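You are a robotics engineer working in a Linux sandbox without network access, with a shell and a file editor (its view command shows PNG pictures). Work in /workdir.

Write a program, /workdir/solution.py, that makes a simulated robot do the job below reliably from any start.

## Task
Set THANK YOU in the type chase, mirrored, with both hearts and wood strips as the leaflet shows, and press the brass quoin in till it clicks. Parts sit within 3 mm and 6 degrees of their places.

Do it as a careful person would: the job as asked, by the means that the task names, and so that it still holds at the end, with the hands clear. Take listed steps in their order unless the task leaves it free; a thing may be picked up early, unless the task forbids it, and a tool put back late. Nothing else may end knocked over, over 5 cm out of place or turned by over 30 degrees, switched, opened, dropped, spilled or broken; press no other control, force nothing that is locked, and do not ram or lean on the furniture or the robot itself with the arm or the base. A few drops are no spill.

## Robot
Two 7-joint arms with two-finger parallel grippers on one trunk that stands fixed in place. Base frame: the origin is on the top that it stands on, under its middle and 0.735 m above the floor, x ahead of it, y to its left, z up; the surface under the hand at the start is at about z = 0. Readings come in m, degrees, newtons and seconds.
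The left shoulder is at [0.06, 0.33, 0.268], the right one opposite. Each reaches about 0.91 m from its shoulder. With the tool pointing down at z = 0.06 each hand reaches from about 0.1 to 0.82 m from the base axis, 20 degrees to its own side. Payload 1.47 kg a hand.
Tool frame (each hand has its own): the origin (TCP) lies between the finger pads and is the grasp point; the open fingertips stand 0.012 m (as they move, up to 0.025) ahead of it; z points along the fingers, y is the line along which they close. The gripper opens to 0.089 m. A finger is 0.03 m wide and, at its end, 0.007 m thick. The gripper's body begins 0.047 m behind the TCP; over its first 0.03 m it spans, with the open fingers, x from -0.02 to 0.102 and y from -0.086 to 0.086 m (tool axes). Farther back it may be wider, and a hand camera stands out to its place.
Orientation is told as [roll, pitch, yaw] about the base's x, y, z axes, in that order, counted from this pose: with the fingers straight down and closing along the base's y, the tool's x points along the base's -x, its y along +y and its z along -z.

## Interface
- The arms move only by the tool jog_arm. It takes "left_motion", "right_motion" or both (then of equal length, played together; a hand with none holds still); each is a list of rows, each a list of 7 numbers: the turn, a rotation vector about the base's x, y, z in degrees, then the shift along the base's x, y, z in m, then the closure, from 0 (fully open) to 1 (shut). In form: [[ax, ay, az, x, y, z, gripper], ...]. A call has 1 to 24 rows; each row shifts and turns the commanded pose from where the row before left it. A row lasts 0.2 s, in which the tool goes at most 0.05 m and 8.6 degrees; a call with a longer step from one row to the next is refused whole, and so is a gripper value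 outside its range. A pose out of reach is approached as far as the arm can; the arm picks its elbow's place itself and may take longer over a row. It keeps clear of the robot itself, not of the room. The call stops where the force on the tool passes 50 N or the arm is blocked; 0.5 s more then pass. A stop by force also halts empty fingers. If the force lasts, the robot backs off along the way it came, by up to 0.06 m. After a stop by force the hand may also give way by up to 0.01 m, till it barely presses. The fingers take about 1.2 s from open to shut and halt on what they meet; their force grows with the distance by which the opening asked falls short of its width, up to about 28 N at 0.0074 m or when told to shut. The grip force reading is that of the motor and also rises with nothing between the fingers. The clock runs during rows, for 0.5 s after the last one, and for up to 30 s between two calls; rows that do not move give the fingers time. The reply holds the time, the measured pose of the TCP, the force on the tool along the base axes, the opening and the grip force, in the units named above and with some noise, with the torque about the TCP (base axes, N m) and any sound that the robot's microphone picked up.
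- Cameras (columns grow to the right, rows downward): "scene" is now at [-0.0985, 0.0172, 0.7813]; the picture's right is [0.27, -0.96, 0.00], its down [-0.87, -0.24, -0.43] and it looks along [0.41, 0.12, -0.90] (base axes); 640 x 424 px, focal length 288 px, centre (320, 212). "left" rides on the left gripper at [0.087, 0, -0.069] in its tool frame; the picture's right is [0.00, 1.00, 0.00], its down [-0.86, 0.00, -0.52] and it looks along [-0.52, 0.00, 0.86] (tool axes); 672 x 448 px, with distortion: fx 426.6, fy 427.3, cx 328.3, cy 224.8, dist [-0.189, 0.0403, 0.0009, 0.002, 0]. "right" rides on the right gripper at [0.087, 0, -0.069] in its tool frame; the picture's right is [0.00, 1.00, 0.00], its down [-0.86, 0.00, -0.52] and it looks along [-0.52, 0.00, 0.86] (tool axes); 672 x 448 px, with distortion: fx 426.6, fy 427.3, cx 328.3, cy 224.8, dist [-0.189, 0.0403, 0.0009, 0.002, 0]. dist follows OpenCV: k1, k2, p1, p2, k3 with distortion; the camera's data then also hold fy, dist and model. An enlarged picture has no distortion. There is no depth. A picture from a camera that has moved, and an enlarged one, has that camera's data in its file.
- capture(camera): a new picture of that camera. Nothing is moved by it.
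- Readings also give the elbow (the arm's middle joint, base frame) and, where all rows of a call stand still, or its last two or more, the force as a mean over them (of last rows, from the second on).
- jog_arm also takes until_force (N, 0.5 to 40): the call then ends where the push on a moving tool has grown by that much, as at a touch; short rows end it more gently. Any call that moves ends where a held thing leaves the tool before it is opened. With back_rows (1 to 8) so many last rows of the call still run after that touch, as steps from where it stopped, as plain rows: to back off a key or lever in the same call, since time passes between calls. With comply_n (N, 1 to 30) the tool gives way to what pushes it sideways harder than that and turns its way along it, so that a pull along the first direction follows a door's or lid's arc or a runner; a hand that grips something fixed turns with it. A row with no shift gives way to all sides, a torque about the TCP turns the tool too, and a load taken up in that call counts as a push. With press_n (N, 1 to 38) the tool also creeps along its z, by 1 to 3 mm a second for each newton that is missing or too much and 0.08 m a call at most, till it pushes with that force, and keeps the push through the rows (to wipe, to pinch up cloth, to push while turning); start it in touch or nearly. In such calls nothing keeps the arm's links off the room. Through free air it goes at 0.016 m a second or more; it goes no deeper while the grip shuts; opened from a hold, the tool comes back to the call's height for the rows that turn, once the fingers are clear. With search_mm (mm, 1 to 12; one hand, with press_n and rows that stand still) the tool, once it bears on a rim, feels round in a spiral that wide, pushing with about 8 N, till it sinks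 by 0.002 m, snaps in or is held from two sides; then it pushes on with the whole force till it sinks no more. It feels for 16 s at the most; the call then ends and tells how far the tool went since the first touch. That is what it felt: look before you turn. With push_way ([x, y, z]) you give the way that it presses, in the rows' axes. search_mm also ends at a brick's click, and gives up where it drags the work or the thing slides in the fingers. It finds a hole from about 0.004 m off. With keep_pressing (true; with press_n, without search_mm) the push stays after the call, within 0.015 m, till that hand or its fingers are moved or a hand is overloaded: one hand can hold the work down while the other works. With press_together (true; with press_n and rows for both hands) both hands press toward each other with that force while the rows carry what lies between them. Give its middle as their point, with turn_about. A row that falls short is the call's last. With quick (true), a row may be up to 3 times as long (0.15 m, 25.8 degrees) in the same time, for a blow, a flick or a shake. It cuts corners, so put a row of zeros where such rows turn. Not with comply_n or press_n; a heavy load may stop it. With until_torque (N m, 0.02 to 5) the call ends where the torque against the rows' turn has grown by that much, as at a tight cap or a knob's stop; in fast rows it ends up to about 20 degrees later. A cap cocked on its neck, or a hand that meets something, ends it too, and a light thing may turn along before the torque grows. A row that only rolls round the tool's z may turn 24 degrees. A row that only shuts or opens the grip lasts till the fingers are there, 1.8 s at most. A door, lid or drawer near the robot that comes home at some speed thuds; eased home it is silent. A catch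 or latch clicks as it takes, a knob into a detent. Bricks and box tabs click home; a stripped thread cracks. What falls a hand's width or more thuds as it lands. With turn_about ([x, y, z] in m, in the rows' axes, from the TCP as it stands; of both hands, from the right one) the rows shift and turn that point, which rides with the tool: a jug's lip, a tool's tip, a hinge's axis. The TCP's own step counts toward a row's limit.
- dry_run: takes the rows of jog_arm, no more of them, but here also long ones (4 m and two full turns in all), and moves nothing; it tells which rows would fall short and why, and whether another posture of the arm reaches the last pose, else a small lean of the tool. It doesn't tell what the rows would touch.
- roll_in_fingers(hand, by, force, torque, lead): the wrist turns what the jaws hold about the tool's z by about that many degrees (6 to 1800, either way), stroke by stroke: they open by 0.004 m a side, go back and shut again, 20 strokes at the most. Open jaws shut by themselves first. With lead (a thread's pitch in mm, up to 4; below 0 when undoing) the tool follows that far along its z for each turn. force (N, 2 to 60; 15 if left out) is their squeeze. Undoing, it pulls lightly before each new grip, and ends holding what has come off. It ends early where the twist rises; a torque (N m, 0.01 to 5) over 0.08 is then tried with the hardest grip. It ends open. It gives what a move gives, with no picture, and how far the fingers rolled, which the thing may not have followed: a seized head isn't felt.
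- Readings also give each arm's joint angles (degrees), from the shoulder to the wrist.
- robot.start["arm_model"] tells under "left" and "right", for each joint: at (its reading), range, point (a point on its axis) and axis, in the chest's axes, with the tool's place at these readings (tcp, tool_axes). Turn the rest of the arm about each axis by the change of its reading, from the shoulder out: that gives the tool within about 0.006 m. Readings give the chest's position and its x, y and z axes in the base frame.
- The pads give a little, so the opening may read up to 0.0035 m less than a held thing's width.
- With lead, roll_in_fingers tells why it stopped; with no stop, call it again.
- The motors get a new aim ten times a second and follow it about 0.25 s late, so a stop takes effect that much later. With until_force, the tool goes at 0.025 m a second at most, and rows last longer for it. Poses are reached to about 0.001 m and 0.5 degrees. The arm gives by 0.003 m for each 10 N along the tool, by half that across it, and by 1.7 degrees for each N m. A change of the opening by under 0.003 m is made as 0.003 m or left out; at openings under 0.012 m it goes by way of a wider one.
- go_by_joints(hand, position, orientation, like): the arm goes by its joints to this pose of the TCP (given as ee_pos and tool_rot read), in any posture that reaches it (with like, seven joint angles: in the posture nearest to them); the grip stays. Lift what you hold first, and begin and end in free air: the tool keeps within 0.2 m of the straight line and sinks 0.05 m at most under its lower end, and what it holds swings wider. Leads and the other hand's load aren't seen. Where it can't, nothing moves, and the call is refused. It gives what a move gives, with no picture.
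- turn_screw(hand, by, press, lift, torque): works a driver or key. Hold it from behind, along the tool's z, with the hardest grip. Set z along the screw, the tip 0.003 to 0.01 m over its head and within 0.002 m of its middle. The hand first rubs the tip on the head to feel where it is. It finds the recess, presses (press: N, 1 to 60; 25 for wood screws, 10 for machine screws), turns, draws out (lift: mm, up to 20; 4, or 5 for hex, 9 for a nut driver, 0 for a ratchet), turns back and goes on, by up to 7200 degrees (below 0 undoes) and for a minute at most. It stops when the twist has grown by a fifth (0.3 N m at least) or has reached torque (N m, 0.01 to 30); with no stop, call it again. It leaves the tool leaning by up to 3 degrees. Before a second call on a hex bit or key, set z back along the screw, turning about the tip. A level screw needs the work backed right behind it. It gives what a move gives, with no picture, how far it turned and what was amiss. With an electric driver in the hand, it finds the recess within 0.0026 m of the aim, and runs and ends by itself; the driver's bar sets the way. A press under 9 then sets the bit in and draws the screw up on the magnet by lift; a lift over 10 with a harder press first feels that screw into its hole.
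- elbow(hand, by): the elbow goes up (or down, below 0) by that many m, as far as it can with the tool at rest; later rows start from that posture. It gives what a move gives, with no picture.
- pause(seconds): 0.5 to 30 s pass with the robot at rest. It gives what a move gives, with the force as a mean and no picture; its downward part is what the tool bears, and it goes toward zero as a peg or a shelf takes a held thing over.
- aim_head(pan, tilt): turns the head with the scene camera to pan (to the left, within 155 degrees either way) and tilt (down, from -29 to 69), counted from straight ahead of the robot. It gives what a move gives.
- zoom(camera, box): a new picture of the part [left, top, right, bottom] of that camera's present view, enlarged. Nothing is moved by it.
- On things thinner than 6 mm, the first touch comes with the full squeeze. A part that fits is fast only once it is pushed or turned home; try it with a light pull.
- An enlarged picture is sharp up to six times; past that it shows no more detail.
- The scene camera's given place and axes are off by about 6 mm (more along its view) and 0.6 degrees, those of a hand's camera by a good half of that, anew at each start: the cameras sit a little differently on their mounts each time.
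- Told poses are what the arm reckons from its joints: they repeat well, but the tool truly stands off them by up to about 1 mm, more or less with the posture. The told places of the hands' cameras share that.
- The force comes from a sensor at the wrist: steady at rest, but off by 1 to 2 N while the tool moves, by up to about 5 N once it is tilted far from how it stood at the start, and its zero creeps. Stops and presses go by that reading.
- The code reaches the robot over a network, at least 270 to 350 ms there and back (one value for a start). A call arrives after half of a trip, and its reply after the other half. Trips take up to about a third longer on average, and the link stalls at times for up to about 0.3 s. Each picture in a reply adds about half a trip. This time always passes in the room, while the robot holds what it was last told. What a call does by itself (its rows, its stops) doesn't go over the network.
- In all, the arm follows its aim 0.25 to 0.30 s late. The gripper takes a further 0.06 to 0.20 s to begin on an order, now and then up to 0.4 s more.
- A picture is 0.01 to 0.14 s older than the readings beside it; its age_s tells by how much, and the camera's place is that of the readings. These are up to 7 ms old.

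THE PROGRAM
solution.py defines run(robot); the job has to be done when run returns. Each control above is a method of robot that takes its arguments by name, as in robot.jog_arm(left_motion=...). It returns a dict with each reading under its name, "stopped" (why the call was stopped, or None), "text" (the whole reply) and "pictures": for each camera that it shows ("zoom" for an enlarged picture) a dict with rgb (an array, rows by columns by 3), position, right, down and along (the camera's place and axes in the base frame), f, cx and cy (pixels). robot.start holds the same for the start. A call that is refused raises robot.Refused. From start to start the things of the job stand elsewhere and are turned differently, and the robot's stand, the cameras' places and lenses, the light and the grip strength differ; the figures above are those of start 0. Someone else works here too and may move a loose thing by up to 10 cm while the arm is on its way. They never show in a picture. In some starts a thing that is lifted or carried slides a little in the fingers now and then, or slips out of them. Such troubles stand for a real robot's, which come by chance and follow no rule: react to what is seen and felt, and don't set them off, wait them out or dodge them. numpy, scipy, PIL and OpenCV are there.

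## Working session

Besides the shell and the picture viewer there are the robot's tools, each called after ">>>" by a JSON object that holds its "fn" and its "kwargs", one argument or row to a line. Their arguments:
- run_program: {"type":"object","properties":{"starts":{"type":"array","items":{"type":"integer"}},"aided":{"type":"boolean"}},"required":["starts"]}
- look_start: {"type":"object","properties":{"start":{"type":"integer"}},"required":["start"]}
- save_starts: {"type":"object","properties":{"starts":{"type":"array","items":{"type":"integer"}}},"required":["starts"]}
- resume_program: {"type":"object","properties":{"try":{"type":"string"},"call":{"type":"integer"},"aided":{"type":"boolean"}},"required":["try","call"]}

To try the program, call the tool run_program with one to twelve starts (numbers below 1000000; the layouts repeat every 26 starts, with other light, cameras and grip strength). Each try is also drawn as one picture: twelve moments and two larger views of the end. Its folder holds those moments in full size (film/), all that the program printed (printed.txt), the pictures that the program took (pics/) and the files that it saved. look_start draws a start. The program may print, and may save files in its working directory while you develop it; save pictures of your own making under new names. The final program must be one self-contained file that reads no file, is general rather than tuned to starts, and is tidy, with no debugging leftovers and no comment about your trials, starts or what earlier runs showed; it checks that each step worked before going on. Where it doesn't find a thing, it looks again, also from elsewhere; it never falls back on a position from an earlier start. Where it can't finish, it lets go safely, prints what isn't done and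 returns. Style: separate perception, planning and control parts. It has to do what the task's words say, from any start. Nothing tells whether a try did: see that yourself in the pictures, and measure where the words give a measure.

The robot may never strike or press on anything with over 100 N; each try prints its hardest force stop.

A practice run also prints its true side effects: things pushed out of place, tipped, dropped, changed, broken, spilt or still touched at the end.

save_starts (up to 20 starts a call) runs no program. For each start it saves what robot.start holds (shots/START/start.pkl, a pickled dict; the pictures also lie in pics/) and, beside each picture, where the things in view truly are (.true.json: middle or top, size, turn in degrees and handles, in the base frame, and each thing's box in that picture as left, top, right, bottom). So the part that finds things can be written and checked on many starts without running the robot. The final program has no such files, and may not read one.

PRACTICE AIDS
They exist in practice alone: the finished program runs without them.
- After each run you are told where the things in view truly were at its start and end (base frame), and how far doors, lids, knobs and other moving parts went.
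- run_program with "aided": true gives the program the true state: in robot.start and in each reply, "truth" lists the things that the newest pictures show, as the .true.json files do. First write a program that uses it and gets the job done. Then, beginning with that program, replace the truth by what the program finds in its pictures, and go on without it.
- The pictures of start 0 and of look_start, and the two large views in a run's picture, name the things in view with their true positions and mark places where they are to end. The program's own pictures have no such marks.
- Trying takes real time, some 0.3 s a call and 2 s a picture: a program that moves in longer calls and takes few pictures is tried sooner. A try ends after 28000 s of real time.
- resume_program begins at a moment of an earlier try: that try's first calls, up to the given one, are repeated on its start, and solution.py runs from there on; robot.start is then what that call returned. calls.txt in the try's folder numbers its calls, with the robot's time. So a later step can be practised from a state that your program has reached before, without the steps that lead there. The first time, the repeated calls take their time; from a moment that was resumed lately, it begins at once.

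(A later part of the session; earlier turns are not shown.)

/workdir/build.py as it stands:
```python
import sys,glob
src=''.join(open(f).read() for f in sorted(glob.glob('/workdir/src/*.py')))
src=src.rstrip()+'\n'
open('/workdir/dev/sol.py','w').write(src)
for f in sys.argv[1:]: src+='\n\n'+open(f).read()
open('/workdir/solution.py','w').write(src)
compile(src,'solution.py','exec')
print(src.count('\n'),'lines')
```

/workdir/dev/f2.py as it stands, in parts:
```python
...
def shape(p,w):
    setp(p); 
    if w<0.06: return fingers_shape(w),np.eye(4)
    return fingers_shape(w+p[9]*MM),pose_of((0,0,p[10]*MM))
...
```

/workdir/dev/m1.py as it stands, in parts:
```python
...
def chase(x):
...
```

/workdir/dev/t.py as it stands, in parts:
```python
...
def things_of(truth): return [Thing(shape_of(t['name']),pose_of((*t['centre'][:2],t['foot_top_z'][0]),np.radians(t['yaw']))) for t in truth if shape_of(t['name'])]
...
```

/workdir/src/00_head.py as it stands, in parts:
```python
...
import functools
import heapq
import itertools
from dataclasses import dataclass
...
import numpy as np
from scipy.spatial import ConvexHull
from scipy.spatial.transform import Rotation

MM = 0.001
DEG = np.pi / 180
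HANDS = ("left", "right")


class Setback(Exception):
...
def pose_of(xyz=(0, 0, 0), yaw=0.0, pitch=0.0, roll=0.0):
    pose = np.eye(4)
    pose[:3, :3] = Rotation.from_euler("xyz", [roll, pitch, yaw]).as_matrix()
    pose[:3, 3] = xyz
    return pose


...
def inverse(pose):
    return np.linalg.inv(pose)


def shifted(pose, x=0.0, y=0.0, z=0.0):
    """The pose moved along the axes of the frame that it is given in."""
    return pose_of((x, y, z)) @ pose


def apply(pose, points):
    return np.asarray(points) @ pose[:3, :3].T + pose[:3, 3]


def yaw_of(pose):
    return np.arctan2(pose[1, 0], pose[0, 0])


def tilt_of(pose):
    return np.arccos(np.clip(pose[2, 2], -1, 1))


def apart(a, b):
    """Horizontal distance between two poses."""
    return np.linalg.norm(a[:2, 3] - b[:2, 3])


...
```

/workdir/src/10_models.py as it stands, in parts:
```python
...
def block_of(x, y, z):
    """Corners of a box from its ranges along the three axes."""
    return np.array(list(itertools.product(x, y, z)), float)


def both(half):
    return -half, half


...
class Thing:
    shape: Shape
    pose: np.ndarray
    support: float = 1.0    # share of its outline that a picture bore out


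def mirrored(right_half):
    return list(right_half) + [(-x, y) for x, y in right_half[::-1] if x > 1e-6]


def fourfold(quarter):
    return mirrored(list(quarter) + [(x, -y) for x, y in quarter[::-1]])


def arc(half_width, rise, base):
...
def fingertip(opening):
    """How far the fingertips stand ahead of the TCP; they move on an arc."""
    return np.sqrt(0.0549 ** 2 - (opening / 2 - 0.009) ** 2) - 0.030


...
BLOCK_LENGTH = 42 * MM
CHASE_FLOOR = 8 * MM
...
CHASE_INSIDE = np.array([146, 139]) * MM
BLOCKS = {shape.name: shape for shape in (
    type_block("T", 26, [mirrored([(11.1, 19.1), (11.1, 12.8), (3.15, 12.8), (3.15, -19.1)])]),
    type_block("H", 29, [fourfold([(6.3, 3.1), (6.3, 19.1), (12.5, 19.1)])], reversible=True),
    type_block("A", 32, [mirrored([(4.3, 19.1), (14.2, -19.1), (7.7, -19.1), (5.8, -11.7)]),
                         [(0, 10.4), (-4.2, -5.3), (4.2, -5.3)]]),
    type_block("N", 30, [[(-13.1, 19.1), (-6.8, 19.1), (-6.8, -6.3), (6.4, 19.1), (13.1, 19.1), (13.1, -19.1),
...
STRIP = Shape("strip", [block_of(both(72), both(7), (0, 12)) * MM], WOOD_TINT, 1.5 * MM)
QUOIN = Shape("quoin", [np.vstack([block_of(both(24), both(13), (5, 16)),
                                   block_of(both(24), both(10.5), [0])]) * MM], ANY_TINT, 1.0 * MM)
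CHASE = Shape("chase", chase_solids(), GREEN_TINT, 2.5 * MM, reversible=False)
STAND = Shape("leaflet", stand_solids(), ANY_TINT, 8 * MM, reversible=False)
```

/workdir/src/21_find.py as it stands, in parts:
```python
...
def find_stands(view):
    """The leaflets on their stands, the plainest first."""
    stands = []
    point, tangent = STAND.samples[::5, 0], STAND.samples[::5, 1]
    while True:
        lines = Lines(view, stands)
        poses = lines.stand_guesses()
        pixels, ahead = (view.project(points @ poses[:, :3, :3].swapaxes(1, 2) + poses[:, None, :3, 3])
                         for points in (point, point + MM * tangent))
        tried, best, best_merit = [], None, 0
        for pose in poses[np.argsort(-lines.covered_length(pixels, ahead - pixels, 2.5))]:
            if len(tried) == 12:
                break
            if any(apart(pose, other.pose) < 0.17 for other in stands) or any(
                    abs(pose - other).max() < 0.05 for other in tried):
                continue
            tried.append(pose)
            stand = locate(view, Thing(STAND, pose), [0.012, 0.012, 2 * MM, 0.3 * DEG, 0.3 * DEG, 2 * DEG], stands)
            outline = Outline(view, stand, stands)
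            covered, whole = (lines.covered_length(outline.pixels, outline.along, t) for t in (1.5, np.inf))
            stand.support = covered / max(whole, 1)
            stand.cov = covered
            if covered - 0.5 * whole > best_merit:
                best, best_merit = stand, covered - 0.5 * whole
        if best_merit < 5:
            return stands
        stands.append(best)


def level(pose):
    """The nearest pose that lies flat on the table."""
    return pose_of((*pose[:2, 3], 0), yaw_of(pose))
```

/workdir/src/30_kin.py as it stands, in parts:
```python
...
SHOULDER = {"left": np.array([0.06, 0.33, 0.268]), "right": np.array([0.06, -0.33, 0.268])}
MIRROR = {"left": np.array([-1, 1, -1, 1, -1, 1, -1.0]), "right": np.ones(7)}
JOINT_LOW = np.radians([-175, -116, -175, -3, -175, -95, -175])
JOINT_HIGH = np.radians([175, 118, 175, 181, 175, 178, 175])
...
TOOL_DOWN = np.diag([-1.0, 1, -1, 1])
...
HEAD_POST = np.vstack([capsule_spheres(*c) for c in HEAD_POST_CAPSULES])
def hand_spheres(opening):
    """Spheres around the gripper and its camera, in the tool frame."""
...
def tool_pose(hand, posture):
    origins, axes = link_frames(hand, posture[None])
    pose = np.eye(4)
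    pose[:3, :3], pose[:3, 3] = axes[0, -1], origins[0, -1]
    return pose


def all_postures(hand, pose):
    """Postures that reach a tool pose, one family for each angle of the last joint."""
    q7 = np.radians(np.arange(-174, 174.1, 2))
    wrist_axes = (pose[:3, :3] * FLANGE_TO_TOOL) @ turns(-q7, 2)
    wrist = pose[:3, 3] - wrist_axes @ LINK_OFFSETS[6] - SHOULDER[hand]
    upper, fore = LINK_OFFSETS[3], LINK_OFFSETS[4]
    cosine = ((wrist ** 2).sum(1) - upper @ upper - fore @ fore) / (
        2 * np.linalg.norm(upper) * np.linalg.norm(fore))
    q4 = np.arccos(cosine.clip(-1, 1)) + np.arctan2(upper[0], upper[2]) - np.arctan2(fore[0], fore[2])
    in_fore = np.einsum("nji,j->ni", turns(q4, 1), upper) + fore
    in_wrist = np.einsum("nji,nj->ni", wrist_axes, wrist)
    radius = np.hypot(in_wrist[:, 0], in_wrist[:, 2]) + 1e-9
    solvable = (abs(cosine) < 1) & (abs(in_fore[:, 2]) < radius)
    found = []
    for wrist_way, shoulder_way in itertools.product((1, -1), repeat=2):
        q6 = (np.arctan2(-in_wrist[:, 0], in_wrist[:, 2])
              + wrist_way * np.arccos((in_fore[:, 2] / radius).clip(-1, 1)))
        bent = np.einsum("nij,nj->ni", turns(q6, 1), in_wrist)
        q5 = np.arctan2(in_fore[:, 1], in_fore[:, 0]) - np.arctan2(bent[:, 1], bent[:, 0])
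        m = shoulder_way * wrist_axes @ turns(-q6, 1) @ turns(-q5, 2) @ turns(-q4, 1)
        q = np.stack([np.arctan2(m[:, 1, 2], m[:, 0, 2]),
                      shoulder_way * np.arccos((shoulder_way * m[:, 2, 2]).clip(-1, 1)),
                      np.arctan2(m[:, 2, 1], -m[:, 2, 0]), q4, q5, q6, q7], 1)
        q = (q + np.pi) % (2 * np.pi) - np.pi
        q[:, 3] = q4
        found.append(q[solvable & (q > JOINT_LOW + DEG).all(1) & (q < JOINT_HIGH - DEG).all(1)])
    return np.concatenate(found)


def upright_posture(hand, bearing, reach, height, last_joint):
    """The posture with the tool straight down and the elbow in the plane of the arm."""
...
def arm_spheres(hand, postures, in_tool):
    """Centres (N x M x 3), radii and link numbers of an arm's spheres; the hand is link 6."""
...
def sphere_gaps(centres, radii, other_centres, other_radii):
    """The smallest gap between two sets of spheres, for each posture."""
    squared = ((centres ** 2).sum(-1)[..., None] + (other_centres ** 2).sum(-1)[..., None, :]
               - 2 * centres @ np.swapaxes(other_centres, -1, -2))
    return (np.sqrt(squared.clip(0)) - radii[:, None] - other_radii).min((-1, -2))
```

```bash
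cd /workdir
python3 - <<'EOF'
s=open('src/00_head.py').read()
s=s.replace('import heapq\n','').replace('from scipy.spatial import ConvexHull\n','from scipy.sparse.csgraph import dijkstra\nfrom scipy.spatial import ConvexHull\nfrom scipy.spatial.distance import cdist\n')
s=s.replace('''def apart(a, b):''','''def level(pose, height=0.0):
    """The nearest pose that lies flat at that height."""
    return pose_of((*pose[:2, 3], height), yaw_of(pose))


def apart(a, b):''')
s=s.replace('HANDS = ("left", "right")\n','HANDS = ("left", "right")\nOTHER = {"left": "right", "right": "left"}\n')
open('src/00_head.py','w').write(s)
s=open('src/21_find.py').read()
s=s[:s.index('def level(pose)')].replace("            stand.cov = covered\n","")
open('src/21_find.py','w').write(s)
s=open('src/10_models.py').read()
s=s.replace('''    support: float = 1.0    # share of its outline that a picture bore out
''','''    support: float = 1.0    # share of its outline that a picture bore out

    def distances(self, points):
        """At least how far points are from the thing."""
        local = apply(inverse(self.pose), points)
        return np.min([(local @ faces[:, :3].T + faces[:, 3]).max(-1) for faces in self.shape.solids], axis=0)

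    def likenesses(self):
        """The poses in which the thing looks as it does now."""
        return [self.pose, self.pose @ pose_of(yaw=np.pi)] if self.shape.reversible else [self.pose]
''')
s+='''def leaflet_layout():
    """The parts in the order of the leaflet, posed in the chase, whose lugs lie toward -y.

    Type is set mirrored, so each line begins at the right wall.
    """
    slots, back = [], CHASE_INSIDE[1] / 2
    for line in (("T", "H", "A", "N", "K"), ("heart", "Y", "O", "U", "heart")):
        right = CHASE_INSIDE[0] / 2
        for name in line:
            width = BLOCKS[name].size[0]
            slots.append(Thing(BLOCKS[name], pose_of((right - width / 2, back - BLOCK_LENGTH / 2, CHASE_FLOOR))))
            right -= width
        back -= BLOCK_LENGTH + STRIP.size[1]
        slots.append(Thing(STRIP, pose_of((0, back + STRIP.size[1] / 2, CHASE_FLOOR))))
    return slots + [Thing(QUOIN, pose_of((0, (back - CHASE_INSIDE[1] / 2) / 2, CHASE_FLOOR)))]


SLOTS = leaflet_layout()


'''
open('src/10_models.py','w').write(s)
s=open('src/30_kin.py').read()
s=s.replace('''    q7 = np.radians(np.arange(-174, 174.1, 2))
''','''    outward = pose[:2, 3] - SHOULDER[hand][:2]
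    upright = np.arctan2(outward[1], outward[0]) - yaw_of(pose)
    q7 = (upright + np.radians(np.arange(0, 360, 3)) + np.pi) % (2 * np.pi) - np.pi
''')
s=s.replace("(q > JOINT_LOW + DEG).all(1) & (q < JOINT_HIGH - DEG).all(1)","within_limits(q)")
s=s.replace('''def all_postures(hand, pose):''','''def within_limits(postures):
    return ((postures > JOINT_LOW + 4 * DEG) & (postures < JOINT_HIGH - 4 * DEG)).all(-1)


def all_postures(hand, pose):''')
open('src/30_kin.py','w').write(s)
EOF
cat > src/31_paths.py <<'EOF'
# =============================================================================
# Planning: postures and routes
# =============================================================================

FULL_OPENING = 0.0889
ABOVE_PARTS = 0.036     # a hand that keeps above this passes over everything but the leaflets
ABOVE_LEAFLETS = 0.29
HOVER = 0.046           # the height at which parts are carried
LEAST_GAP = 5 * MM
USUAL_GAP = 15 * MM
LEVERS = np.array([0.55, 0.55, 0.35, 0.5, 0.28, 0.28, 0.11])
PARKED = {hand: upright_posture(hand, -MIRROR[hand][0] * 165 * DEG, 0.36, 0.35, 0) for hand in HANDS}


class Space:
    """The room that an arm has among the leaflets, the head's post, the other arm and its own links."""

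    def __init__(self, hand, stands, opening, load=(), other_posture=None, floor=ABOVE_PARTS):
        self.hand, self.stands, self.floor = hand, stands, floor
        self.in_tool = np.vstack([hand_spheres(opening), np.reshape(load, (-1, 4))])
        other_posture = PARKED[OTHER[hand]] if other_posture is None else other_posture
        centres, radii, _ = arm_spheres(OTHER[hand], other_posture[None], hand_spheres(FULL_OPENING))
        self.fixed = np.vstack([HEAD_POST, np.c_[centres[0], radii]])

    def measure(self, postures):
        """For each posture, its smallest gap and the height of its lowest point."""
        centres, radii, links = arm_spheres(self.hand, postures, self.in_tool)
        outer = links >= 2
        gaps = [sphere_gaps(centres[:, outer], radii[outer], self.fixed[:, :3], self.fixed[:, 3])]
        gaps += [(stand.distances(centres[:, outer]) - radii[outer]).min(1) for stand in self.stands]
        for link in range(3, 7):
            own, inner = links == link, links <= link - 3
            gaps.append(sphere_gaps(centres[:, own], radii[own], centres[:, inner], radii[inner]))
        return np.min(gaps, axis=0), (centres[:, outer, 2] - radii[outer]).min(1)

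    def reach(self, hover, poses, near=None):
        """The best posture for a hover pose from which the tool can go on to nearby poses, and its cost."""
        postures = all_postures(self.hand, hover)
        costs = (0.4 * abs(postures[:, 2]) + abs(postures[:, 4])
                 + 4 * (abs(postures[:, 6]) - 150 * DEG).clip(0) + 2 * (20 * DEG - abs(postures[:, 3])).clip(0))
        if near is not None:
            costs += abs(postures - near)[:, 2:6].sum(1)
        others = [all_postures(self.hand, pose) for pose in poses]
        if not all(map(len, [postures, *others])):
            return None, np.inf
        best = None, np.inf
        for batch in np.array_split(np.argsort(costs), 1 + len(costs) // 12):
            if costs[batch[0]] > best[1]:
                break
            gaps = self.measure(postures[batch])[0]
            for options in others:
                changes = cdist(postures[batch] * LEVERS, options * LEVERS)
                gaps = np.minimum(gaps, self.measure(options[changes.argmin(1)])[0])
                gaps[changes.min(1) > 0.2] = 0
            total = np.where(gaps > LEAST_GAP, costs[batch] + 40 * (0.03 - gaps).clip(0), np.inf)
            if total.min() < best[1]:
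                best = postures[batch[total.argmin()]], total.min()
        return best

    def waypoints(self, start, goal, ceiling, random):
        """Postures through which a route might lead."""
        height = (tool_pose(self.hand, goal)[2, 3] + 5 * MM, max(ceiling, self.floor + 0.1))
        ranges = np.array([(-170 * DEG, 170 * DEG), (0.2, 0.7), height, (-165 * DEG, 165 * DEG)])
        places = random.uniform(*ranges.T, (300, 4))
        places[:150, 2] = height[0]
        upright = [upright_posture(self.hand, *place) for place in places]
        between = start + random.uniform(-0.3, 1.3, (400, 1)).clip(0, 1) * (goal - start)
        scattered = between + random.normal(size=(400, 7)) * random.uniform(0.01, 0.16, (400, 1)) / LEVERS
        postures = np.vstack([upright, scattered])
        return postures[within_limits(postures)]

    def route(self, start, goal, ceiling=0.45):
        """Postures from start to goal with free straight moves between them, or None."""
        end_gaps, end_heights = self.measure(np.array([start, goal]))
        margin, floor = min(USUAL_GAP, end_gaps.min() - MM), min(self.floor, end_heights.min() - MM)
        ceiling = max(ceiling, end_heights.max() + 0.02)

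        def free(postures):
            gaps, heights = self.measure(postures)
            return (gaps > margin) & (heights > floor) & (heights < ceiling)

        def joined(a, b):
            postures = np.linspace(a, b, int(abs(b - a) @ LEVERS / 0.015) + 3)
            return free(postures[1::6]).all() and free(postures).all()

        if joined(start, goal):
            return [goal]
        nodes, random = np.array([start, goal]), np.random.default_rng(0)
        for _ in range(3):
            postures = self.waypoints(start, goal, ceiling, random)
            nodes = np.vstack([nodes, postures[free(postures)]])
            path = cheapest_path(nodes, joined)
            if path:
                return shortened(path, joined)
        return None


def cheapest_path(nodes, joined):
    """A path from the first node to the second; moves are only checked once a path would use them."""
    costs = cdist(nodes * LEVERS, nodes * LEVERS) ** 2
    costs[costs > np.sort(costs, axis=1)[:, min(25, len(nodes) - 1), None]] = 0
    checked = set()
    for _ in range(80):
        previous = dijkstra(costs, directed=False, indices=1, return_predecessors=True)[1]
        if previous[0] < 0:
            break
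        path = [0]
        while path[-1] != 1:
            path.append(previous[path[-1]])
        moves = set(itertools.pairwise(path))
        blocked = [(a, b) for a, b in moves - checked if not joined(nodes[a], nodes[b])]
        if not blocked:
            return list(nodes[path])
        checked |= moves
        for a, b in blocked:
            costs[a, b] = costs[b, a] = 0
    return None


def shortened(path, joined):
    """The path without its start and without the postures that it can skip."""
    here, kept = 0, []
    while here < len(path) - 1:
        here = next(k for k in range(len(path) - 1, here, -1) if k == here + 1 or joined(path[here], path[k]))
        kept.append(path[here])
    return kept


EOF
cat > src/32_grips.py <<'EOF'
# =============================================================================
# Planning: grips and transfers
# =============================================================================

FINGER_HALF_WIDTH = 16 * MM
FINGER_THICKNESS = 7 * MM
FINGER_PLAY = 4 * MM            # between an open finger and the part
ENTRY_GAP = 2.5 * MM            # a block is lowered this far from its neighbours, then slid up to them
STRIP_GAP = 10.5 * MM           # room for a finger between a strip and the line before it
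STRIP_LEAN = 15 * DEG
PUSHING_OPENING = 38 * MM
CARRYING_CEILING = 0.09


@dataclass(eq=False)
class Grip:
    tool: np.ndarray    # the tool's pose in the part
    width: float

    @classmethod
    def at(cls, shape, tip, yaw, pitch=0.0):
        """The grip with the middle of the fingertips at that point of the part."""
        width = shape.size[1 if abs(np.cos(yaw)) > 0.5 else 0]
        return cls(pose_of(tip, yaw, pitch) @ pose_of((0, 0, fingertip(width))) @ TOOL_DOWN, width)

    @property
    def opening(self):
        return self.width + 2 * FINGER_PLAY

    def load(self, shape):
        """Small spheres on the held part, in the tool frame."""
        x, y, z = shape.size
        points = block_of(np.linspace(-x / 2, x / 2, 2 + int(x / 0.025)), both(y / 2), (0, z))
        return np.c_[apply(inverse(self.tool), points), np.zeros(len(points))]


def setting_grips(shape):
    """Shallow grips that leave the fingers above the chase's walls and clear of the block set before."""
    if shape.glyph:
        tip = (shape.size[0] / 2 - FINGER_HALF_WIDTH - 2 * MM, 0, shape.size[2] - 7 * MM)
    else:
        tip = (0, 0, shape.size[2] - 5.5 * MM)
    return [Grip.at(shape, tip, yaw) for yaw in (0, np.pi)]


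def moving_grips(shape):
    """Deep grips, also leaning ones, that only serve to bring a part to a better place."""
    places, yaws = ((0, 0.03, -0.03), (0, np.pi)) if shape is STRIP else ((0,), np.arange(4) * np.pi / 2)
    return [Grip.at(shape, (x, 0, max(shape.size[2] - 10 * MM, 4 * MM + FINGER_HALF_WIDTH * abs(np.sin(pitch)))), yaw, pitch)
            for pitch in np.radians([0, 15, -15, 30, -30]) for x in places for yaw in yaws]


def finger_gap(tool, opening, things):
    """The smallest gap between the ends of the open fingers and the things."""
    across = np.linspace(-FINGER_HALF_WIDTH, FINGER_HALF_WIDTH, 9)
    points = np.vstack([block_of(across, (0, FINGER_THICKNESS), (0, -8 * MM, -16 * MM)),
                        block_of(across[2:-2], [2 * FINGER_THICKNESS], (-10 * MM, -18 * MM))])
    points += [0, opening / 2, fingertip(opening)]
    points = apply(tool, np.vstack([points, points * [1, -1, 1]]))
    return min([thing.distances(points).min() for thing in things], default=np.inf)


def entry_pose(slot):
    """Where in the chase a part is lowered."""
    if slot.shape is STRIP:
        edge = pose_of((0, -STRIP.size[1] / 2, 0))
        return shifted(slot.pose, y=-STRIP_GAP) @ edge @ pose_of(roll=STRIP_LEAN) @ inverse(edge)
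    return slot.pose if slot.shape is QUOIN else shifted(slot.pose, -ENTRY_GAP, -ENTRY_GAP)


def hovering(pose, height=0.0):
    """A pose that belongs to a part whose foot is at that height, with the part raised for carrying."""
    return shifted(pose, z=HOVER - height)


@dataclass(eq=False)
class Transfer:
    """How one hand takes a part, and where it brings it."""
    hand: str
    part: Thing
    grip: Grip
    turned: bool        # whether the part is taken as if it lay the other way round
    pick: np.ndarray    # postures over the part and over its goal
    put: np.ndarray
    spot: np.ndarray    # a place on the table, or None for the part's slot
    cost: float


@dataclass(eq=False)
class Touch:
    """How one hand pushes a part home; the poses are the tool's, in the chase."""
    hand: str
    posture: np.ndarray
    opening: float
    start: np.ndarray
    end: np.ndarray
    cost: float


class Planner:
    """Chooses hands, grips and postures in the world as it is known."""

    def __init__(self, world):
        self.world = world

    def space(self, hand, opening, load=()):
        return Space(hand, self.world.stands, opening, load)

    def reach_part(self, hand, shape, pose, grip, neighbours, near=None):
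        """The posture over a part on the table, and its cost."""
        tool = pose @ grip.tool
        gap = finger_gap(tool, grip.opening, neighbours)
        if gap < MM:
            return None, np.inf
        posture, cost = self.space(hand, grip.opening, grip.load(shape)).reach(hovering(tool, pose[2, 3]), [tool], near)
        return posture, cost + 100 * max(5 * MM - gap, 0)

    def reach_slot(self, hand, slot, grip, near=None):
        tool = self.world.chase.pose @ entry_pose(slot) @ grip.tool
        return self.space(hand, grip.opening, grip.load(slot.shape)).reach(hovering(tool, CHASE_FLOOR), [tool], near)

    def carrying_route(self, hand, shape, grip, start, goal):
        """A route with a part in the hand, close to the table where that is possible."""
        space = self.space(hand, grip.opening, grip.load(shape))
        return space.route(start, goal, CARRYING_CEILING) or space.route(start, goal)

    def first_feasible(self, transfers):
        for transfer in sorted(transfers, key=lambda t: t.cost)[:4]:
            if transfer.cost < np.inf and self.carrying_route(
                    transfer.hand, transfer.part.shape, transfer.grip, transfer.pick, transfer.put):
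                return transfer
        return None

    def direct_transfers(self, part, entries, neighbours):
        for hand, grip, put, put_cost in entries:
            for turned, pose in enumerate(part.likenesses()):
                pick, cost = self.reach_part(hand, part.shape, pose, grip, neighbours, put)
                yield Transfer(hand, part, grip, bool(turned), pick, put, None, cost + put_cost)

    def spots(self, part, neighbours):
        """Poses on bare table between the job's things, the handiest first."""
        poses = [pose_of((*place, 0), yaw) for place in self.world.work_area(0.025) for yaw in np.arange(6) * np.pi / 3]
        x, y = part.shape.size[:2] / 2
        outline = block_of(np.linspace(-x, x, 3 + int(x / 0.01)), (-y, 0, y), [6 * MM])
        poses = np.array(poses)
        points = outline @ poses[:, :3, :3].swapaxes(1, 2) + poses[:, None, :3, 3]
        room = np.min([thing.distances(points).min(1) for thing in neighbours + self.world.stands], axis=0)
        reaches = np.array([np.linalg.norm(poses[:, :2, 3] - SHOULDER[hand][:2], axis=1) for hand in HANDS])
        from_post = np.linalg.norm(poses[:, :2, 3], axis=1)
        costs = (0.3 - reaches.min(0)).clip(0) + (reaches.max(0) - 0.65).clip(0) + (0.2 - from_post).clip(0) - room.clip(max=0.04)
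        return [poses[k] for k in np.argsort(costs, kind="stable") if room[k] > 0.02]

    def staged_transfer(self, part, entries, neighbours):
        """A transfer to a spot from which the part can go to its slot."""
        picks = [(hand, grip, *self.reach_part(hand, part.shape, part.pose, grip, neighbours))
                 for hand in HANDS for grip in moving_grips(part.shape)]
        picks = [(hand, grip, pick, cost + tilt_of(grip.tool @ TOOL_DOWN) + 10 * abs(grip.tool[0, 3]) * (part.shape is STRIP))
                 for hand, grip, pick, cost in picks if pick is not None]
        picks = sorted(picks, key=lambda pick: pick[3])[:4]
        transfers = []
        for spot in self.spots(part, neighbours)[:240:5]:
            onward = min(t.cost for t in self.direct_transfers(Thing(part.shape, spot), entries, neighbours))
            for hand, grip, pick, cost in picks if onward < np.inf else ():
                put, put_cost = self.reach_part(hand, part.shape, spot, grip, neighbours, pick)
                if put is not None:
                    transfers.append(Transfer(hand, part, grip, False, pick, put, spot, 1 + cost + put_cost + onward))
            if len(transfers) > 12:
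                break
        return self.first_feasible(transfers)

    def transfer(self, slot, busy_hand):
        """The best way to bring one of the fitting loose parts to a slot, or nearer to it."""
        entries = [(hand, grip, *self.reach_slot(hand, slot, grip)) for hand in HANDS for grip in setting_grips(slot.shape)]
        entries = [(hand, grip, put, cost + 0.1 * (hand != busy_hand)) for hand, grip, put, cost in entries if put is not None]
        parts = [part for part in self.world.loose if part.shape is slot.shape and entries]
        options = [self.first_feasible([t for part in parts
                                        for t in self.direct_transfers(part, entries, self.world.around(part))])]
        if not options[0] or options[0].cost > 2:
            options += [self.staged_transfer(part, entries, self.world.around(part)) for part in parts]
        return min(filter(None, options), key=lambda t: t.cost, default=None)

    def touch(self, slot, busy_hand):
        """How to push a strip home with the back of one finger, or to press the quoin with both."""
        if slot.shape is STRIP:
            opening = PUSHING_OPENING
            end = shifted(slot.pose, y=-STRIP.size[1] / 2 - FINGER_THICKNESS - opening / 2, z=4 * MM)
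            start = shifted(end, y=-STRIP_GAP - 5.5 * MM)
        else:
            opening = 0.0
            end = shifted(slot.pose, z=slot.shape.size[2])
            start = shifted(end, z=12 * MM)
        touches = []
        for hand, yaw in itertools.product(HANDS, (0, np.pi)):
            tool = pose_of((0, 0, fingertip(opening)), yaw) @ TOOL_DOWN
            low = [self.world.chase.pose @ pose @ tool for pose in (start, end)]
            posture, cost = self.space(hand, opening).reach(hovering(low[0], start[2, 3] - 10 * MM), low)
            touches.append(Touch(hand, posture, opening, start @ tool, end @ tool, cost + 0.3 * (hand != busy_hand)))
        return min((t for t in touches if t.posture is not None), key=lambda t: t.cost, default=None)


EOF
cat > src/22_world.py <<'EOF'
class World:
    """What is known of the things on the table."""

    def __init__(self):
        self.chase = None
        self.stands = []
        self.loose = []
        self.seated = {}        # for each filled slot, its part as posed in the chase
        self.places = []        # where the job's things have been seen

    def in_chase(self, thing):
        """A thing that is posed in the chase, posed on the table."""
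        return Thing(thing.shape, self.chase.pose @ thing.pose)

    def around(self, part):
        """The other things of the job."""
        others = [other for other in self.loose if other is not part]
        return [self.chase, *others, *map(self.in_chase, self.seated.values())]

    def work_area(self, spacing):
        """A grid of places between those where the job's things have lain."""
        corners = np.array(self.places)
        grid = np.stack(np.meshgrid(*map(np.arange, corners.min(0), corners.max(0), (spacing, spacing))), -1).reshape(-1, 2)
        sides = ConvexHull(corners).equations
        return grid[(grid @ sides[:, :2].T + sides[:, 2]).max(1) < 0]


EOF
python3 build.py; cd dev; cat > p1.py <<'EOF'
from t import *
def world_of(s):
    TT=json.load(open(f'truth{s}.json')); TR=things_of(TT); w=World()
    w.chase=[t for t in TR if t.shape is CHASE][0]; w.loose=[t for t in TR if t.shape not in(CHASE,STAND)]
    lf=things_of([t for t in TT if t['name']=='type leaflet'])
    w.stands=lf+[Thing(STAND,l.pose@pose_of((-.372,.21,0) if s==20 else (-.326,.166,0),-np.pi/2)) for l in lf]
    w.places=[t.pose[:2,3] for t in w.loose+[w.chase]]
    return w
if __name__=='__main__':
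  for s in map(int,sys.argv[1:]):
    w=world_of(s); P=Planner(w); busy='left'; q=dict(PARKED); out=[]; t0=time.time()
    def go(h,p,op):
        global busy
        if h!=busy and q[busy] is not PARKED[busy]:
            if not P.space(busy,0.05).route(q[busy],PARKED[busy]): out.append('NOPARK')
            q[busy]=PARKED[busy]
        r=P.space(h,op).route(q[h],p); busy=h
        if not r: out.append('NOROUTE')
        q[h]=p
    for slot in SLOTS:
        if not any(p.shape is slot.shape for p in w.loose): out.append(slot.shape.name+'?'); continue
        for k in range(3):
            t=P.transfer(slot,busy)
            if not t: out.append(slot.shape.name+':FAIL'); w.loose.remove([p for p in w.loose if p.shape is slot.shape][0]); break
            go(t.hand,t.pick,t.grip.opening); q[t.hand]=t.put
            odd=max(abs(t.pick[4]),abs(t.put[4]))/DEG; pit=tilt_of(t.grip.tool@TOOL_DOWN)/DEG
            if t.spot is not None or t.cost>0.8: out.append(f"{slot.shape.name}:{t.hand[0]}{'>' if t.spot is not None else ''}{t.cost:.1f}"+(f'w{odd:.0f}' if odd>20 else '')+(f'p{pit:.0f}' if pit>1 else ''))
            if t.spot is None: w.loose.remove(t.part); break
            t.part.pose=t.spot
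        w.seated[slot]=slot
        if not slot.shape.glyph:
            u=P.touch(slot,busy)
            if not u: out.append('NOTOUCH')
            else:
                go(u.hand,u.posture,u.opening)
                if u.cost>0.5: out.append(f'touch{u.cost:.1f}')
    print(s,f'{time.time()-t0:.0f}s',*out,flush=True)
EOF
export OMP_NUM_THREADS=1 OPENBLAS_NUM_THREADS=1; (timeout 550 python3 p1.py 0 1 2 3 4 5 6 7 8 9 10 11 12 > o1 2>&1 &) ; timeout 550 python3 p1.py 13 14 15 16 17 18 19 20 21 22 23 24 25 > o2 2>&1; sleep 15; cat o1 o2
```

```text
1163 lines
/workdir/dev/sol.py:817: RuntimeWarning: invalid value encountered in arccos
  q4 = np.arccos((c * c - a * a - b * b) / (2 * a * b)) + upper_bend - fore_bend
/workdir/dev/sol.py:818: RuntimeWarning: invalid value encountered in arccos
  q2 = np.arctan2(out, up) - np.arccos((a * a + c * c - b * b) / (2 * a * c)) - upper_bend
0 8s T:r0.8 A:l>2.6p15 strip:r1.9 U:l>3.7p30 heart:l1.0 strip:l>3.1 strip:r1.6 quoin:l>3.1 quoin:r1.2
1 10s T:r3.3w27 H:r1.2 N:r>2.7p30 K:l>4.6w22p15 K:r1.0 strip:l1.1 heart:l>3.6p15 heart:l0.9 heart:r>3.3p30 strip:r>2.4 quoin:l1.0
2 6s strip:l2.6 Y:l1.0 heart:r1.1 strip:r2.9
3 6s H:r>3.0p30 K:r1.2 strip:l1.5 heart:r1.9w26 Y:l1.1 O:l1.2 heart:r>3.4w23p30 strip:r>2.8 strip:l1.7
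4 17s T:r>2.2 H:r1.0 A:r>2.6p15 N:l>3.1p15 K:r1.6 strip:l2.9 O:r>2.7 strip:l3.2w29
5 14s T:r>4.2p15 A:r>2.5p15 N:l1.1 strip:r1.7 Y:r2.2 U:l>3.4p15 strip:r2.3
6 10s T:r1.2 K:r1.0 strip:l1.4 heart:l1.0 Y:r>3.6p15 heart:r>2.2 strip:r>4.2p15 strip:r1.5
7 11s T? H:l1.5 A:r>2.5 K:FAIL strip:l1.7w32 heart:l0.8 Y:r>3.3p15 U:r1.3 heart:l1.3 strip:r1.9 quoin:l2.2
8 17s H:r1.0 N:r>3.7p30 strip:l2.0 heart:l>3.8p15 heart:l0.9 O:l1.7 U:r>3.8p30 heart:l>3.7w26p15 strip:r>4.3p15 strip:l1.4
9 3s A:l1.1 strip:r1.3 heart:r>3.3p30 strip:r>2.7 strip:l1.2 quoin:l1.2
10 18s T:r>4.0w28p30 N:l>3.0p15 K:r>3.2p15 strip:l2.1 O:r>3.7p30 heart:l2.0 strip:r>4.3p15 strip:l1.7 quoin:r>2.8
11 4s T? A:l1.5 N:r1.0 strip:r1.8 U:l>2.6 U:r1.4 heart:r1.3 strip? quoin:l>3.0 quoin:r1.6
/workdir/dev/sol.py:817: RuntimeWarning: invalid value encountered in arccos
  q4 = np.arccos((c * c - a * a - b * b) / (2 * a * b)) + upper_bend - fore_bend
/workdir/dev/sol.py:818: RuntimeWarning: invalid value encountered in arccos
  q2 = np.arctan2(out, up) - np.arccos((a * a + c * c - b * b) / (2 * a * c)) - upper_bend
13 10s T:r>2.4p15 A:l>2.3 K? strip:l1.2 Y:l>4.1p30 heart:l>4.3w22p15 heart:l0.8 strip:l2.6
14 7s T:l1.4 H:r>2.3 H:l1.4 N:r>3.1p30 K:r>3.1p15 strip:r1.0 U:r1.4 heart:r>3.0p30 strip:r1.6
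15 5s K:l1.0 strip:l0.9 heart:r1.2 Y:l>3.0p30 O:r1.0 U:l>3.0p15 heart:l1.6 strip:r1.5
16 10s NOROUTE T:l>3.6p15 N? K:r>2.9p15 strip:l2.0 Y:l1.1 O:r0.9 heart? strip:r>3.3 strip:l1.4
17 8s T:l>2.9p15 H:l1.0 strip:l1.7 heart:r>3.6p15 strip:l>5.5p15 strip:l1.6
18 7s T:l>3.0p15 K:l>4.9p30 K:l1.0 strip:l1.4 strip:r2.4 quoin:r0.9
19 9s T:l>2.7p15 strip:r1.0 Y:l>6.7w78p30 U:l>3.6p30 strip:l2.8w40 quoin?
20 7s H:r>3.0p15 K:r1.0 strip:l2.0w27 strip:l>3.7 strip:r2.0 quoin:l0.8
21 6s T:r>7.6p30 T:l>2.3 T:r1.4 H:r1.9 K? Y:r1.2 strip:l1.6 touch0.9
22 9s T:l>3.3p30 T:l1.2 H:r>2.6 H:l1.3 A:l1.8 K:r1.0 strip:l1.3 Y:l0.8 heart:r>3.0p30 strip:r>3.1p15 strip:r0.9
23 12s T:r0.9 H:r1.1 A:l>4.8p15 A:r1.3 N:r>4.3p30 K:l1.3 strip:r1.5 heart:l1.9 strip:r2.3
24 11s H:r1.0 A:r1.3 N:r>3.3p15 strip:l2.4 heart:r2.8w44 Y:l1.4 O:r>1.9 O:l0.9 heart:r>1.8 strip:FAIL NOTOUCH quoin:l1.2
25 12s T:r>2.3 N:r>2.7p30 strip:l2.3 heart:l1.6 Y:l1.4 O:r>2.4 O:l1.0 U:r>2.1 heart:r1.9w35 strip:FAIL touch1.2 quoin:r>4.4w28p15 quoin:l1.0
```

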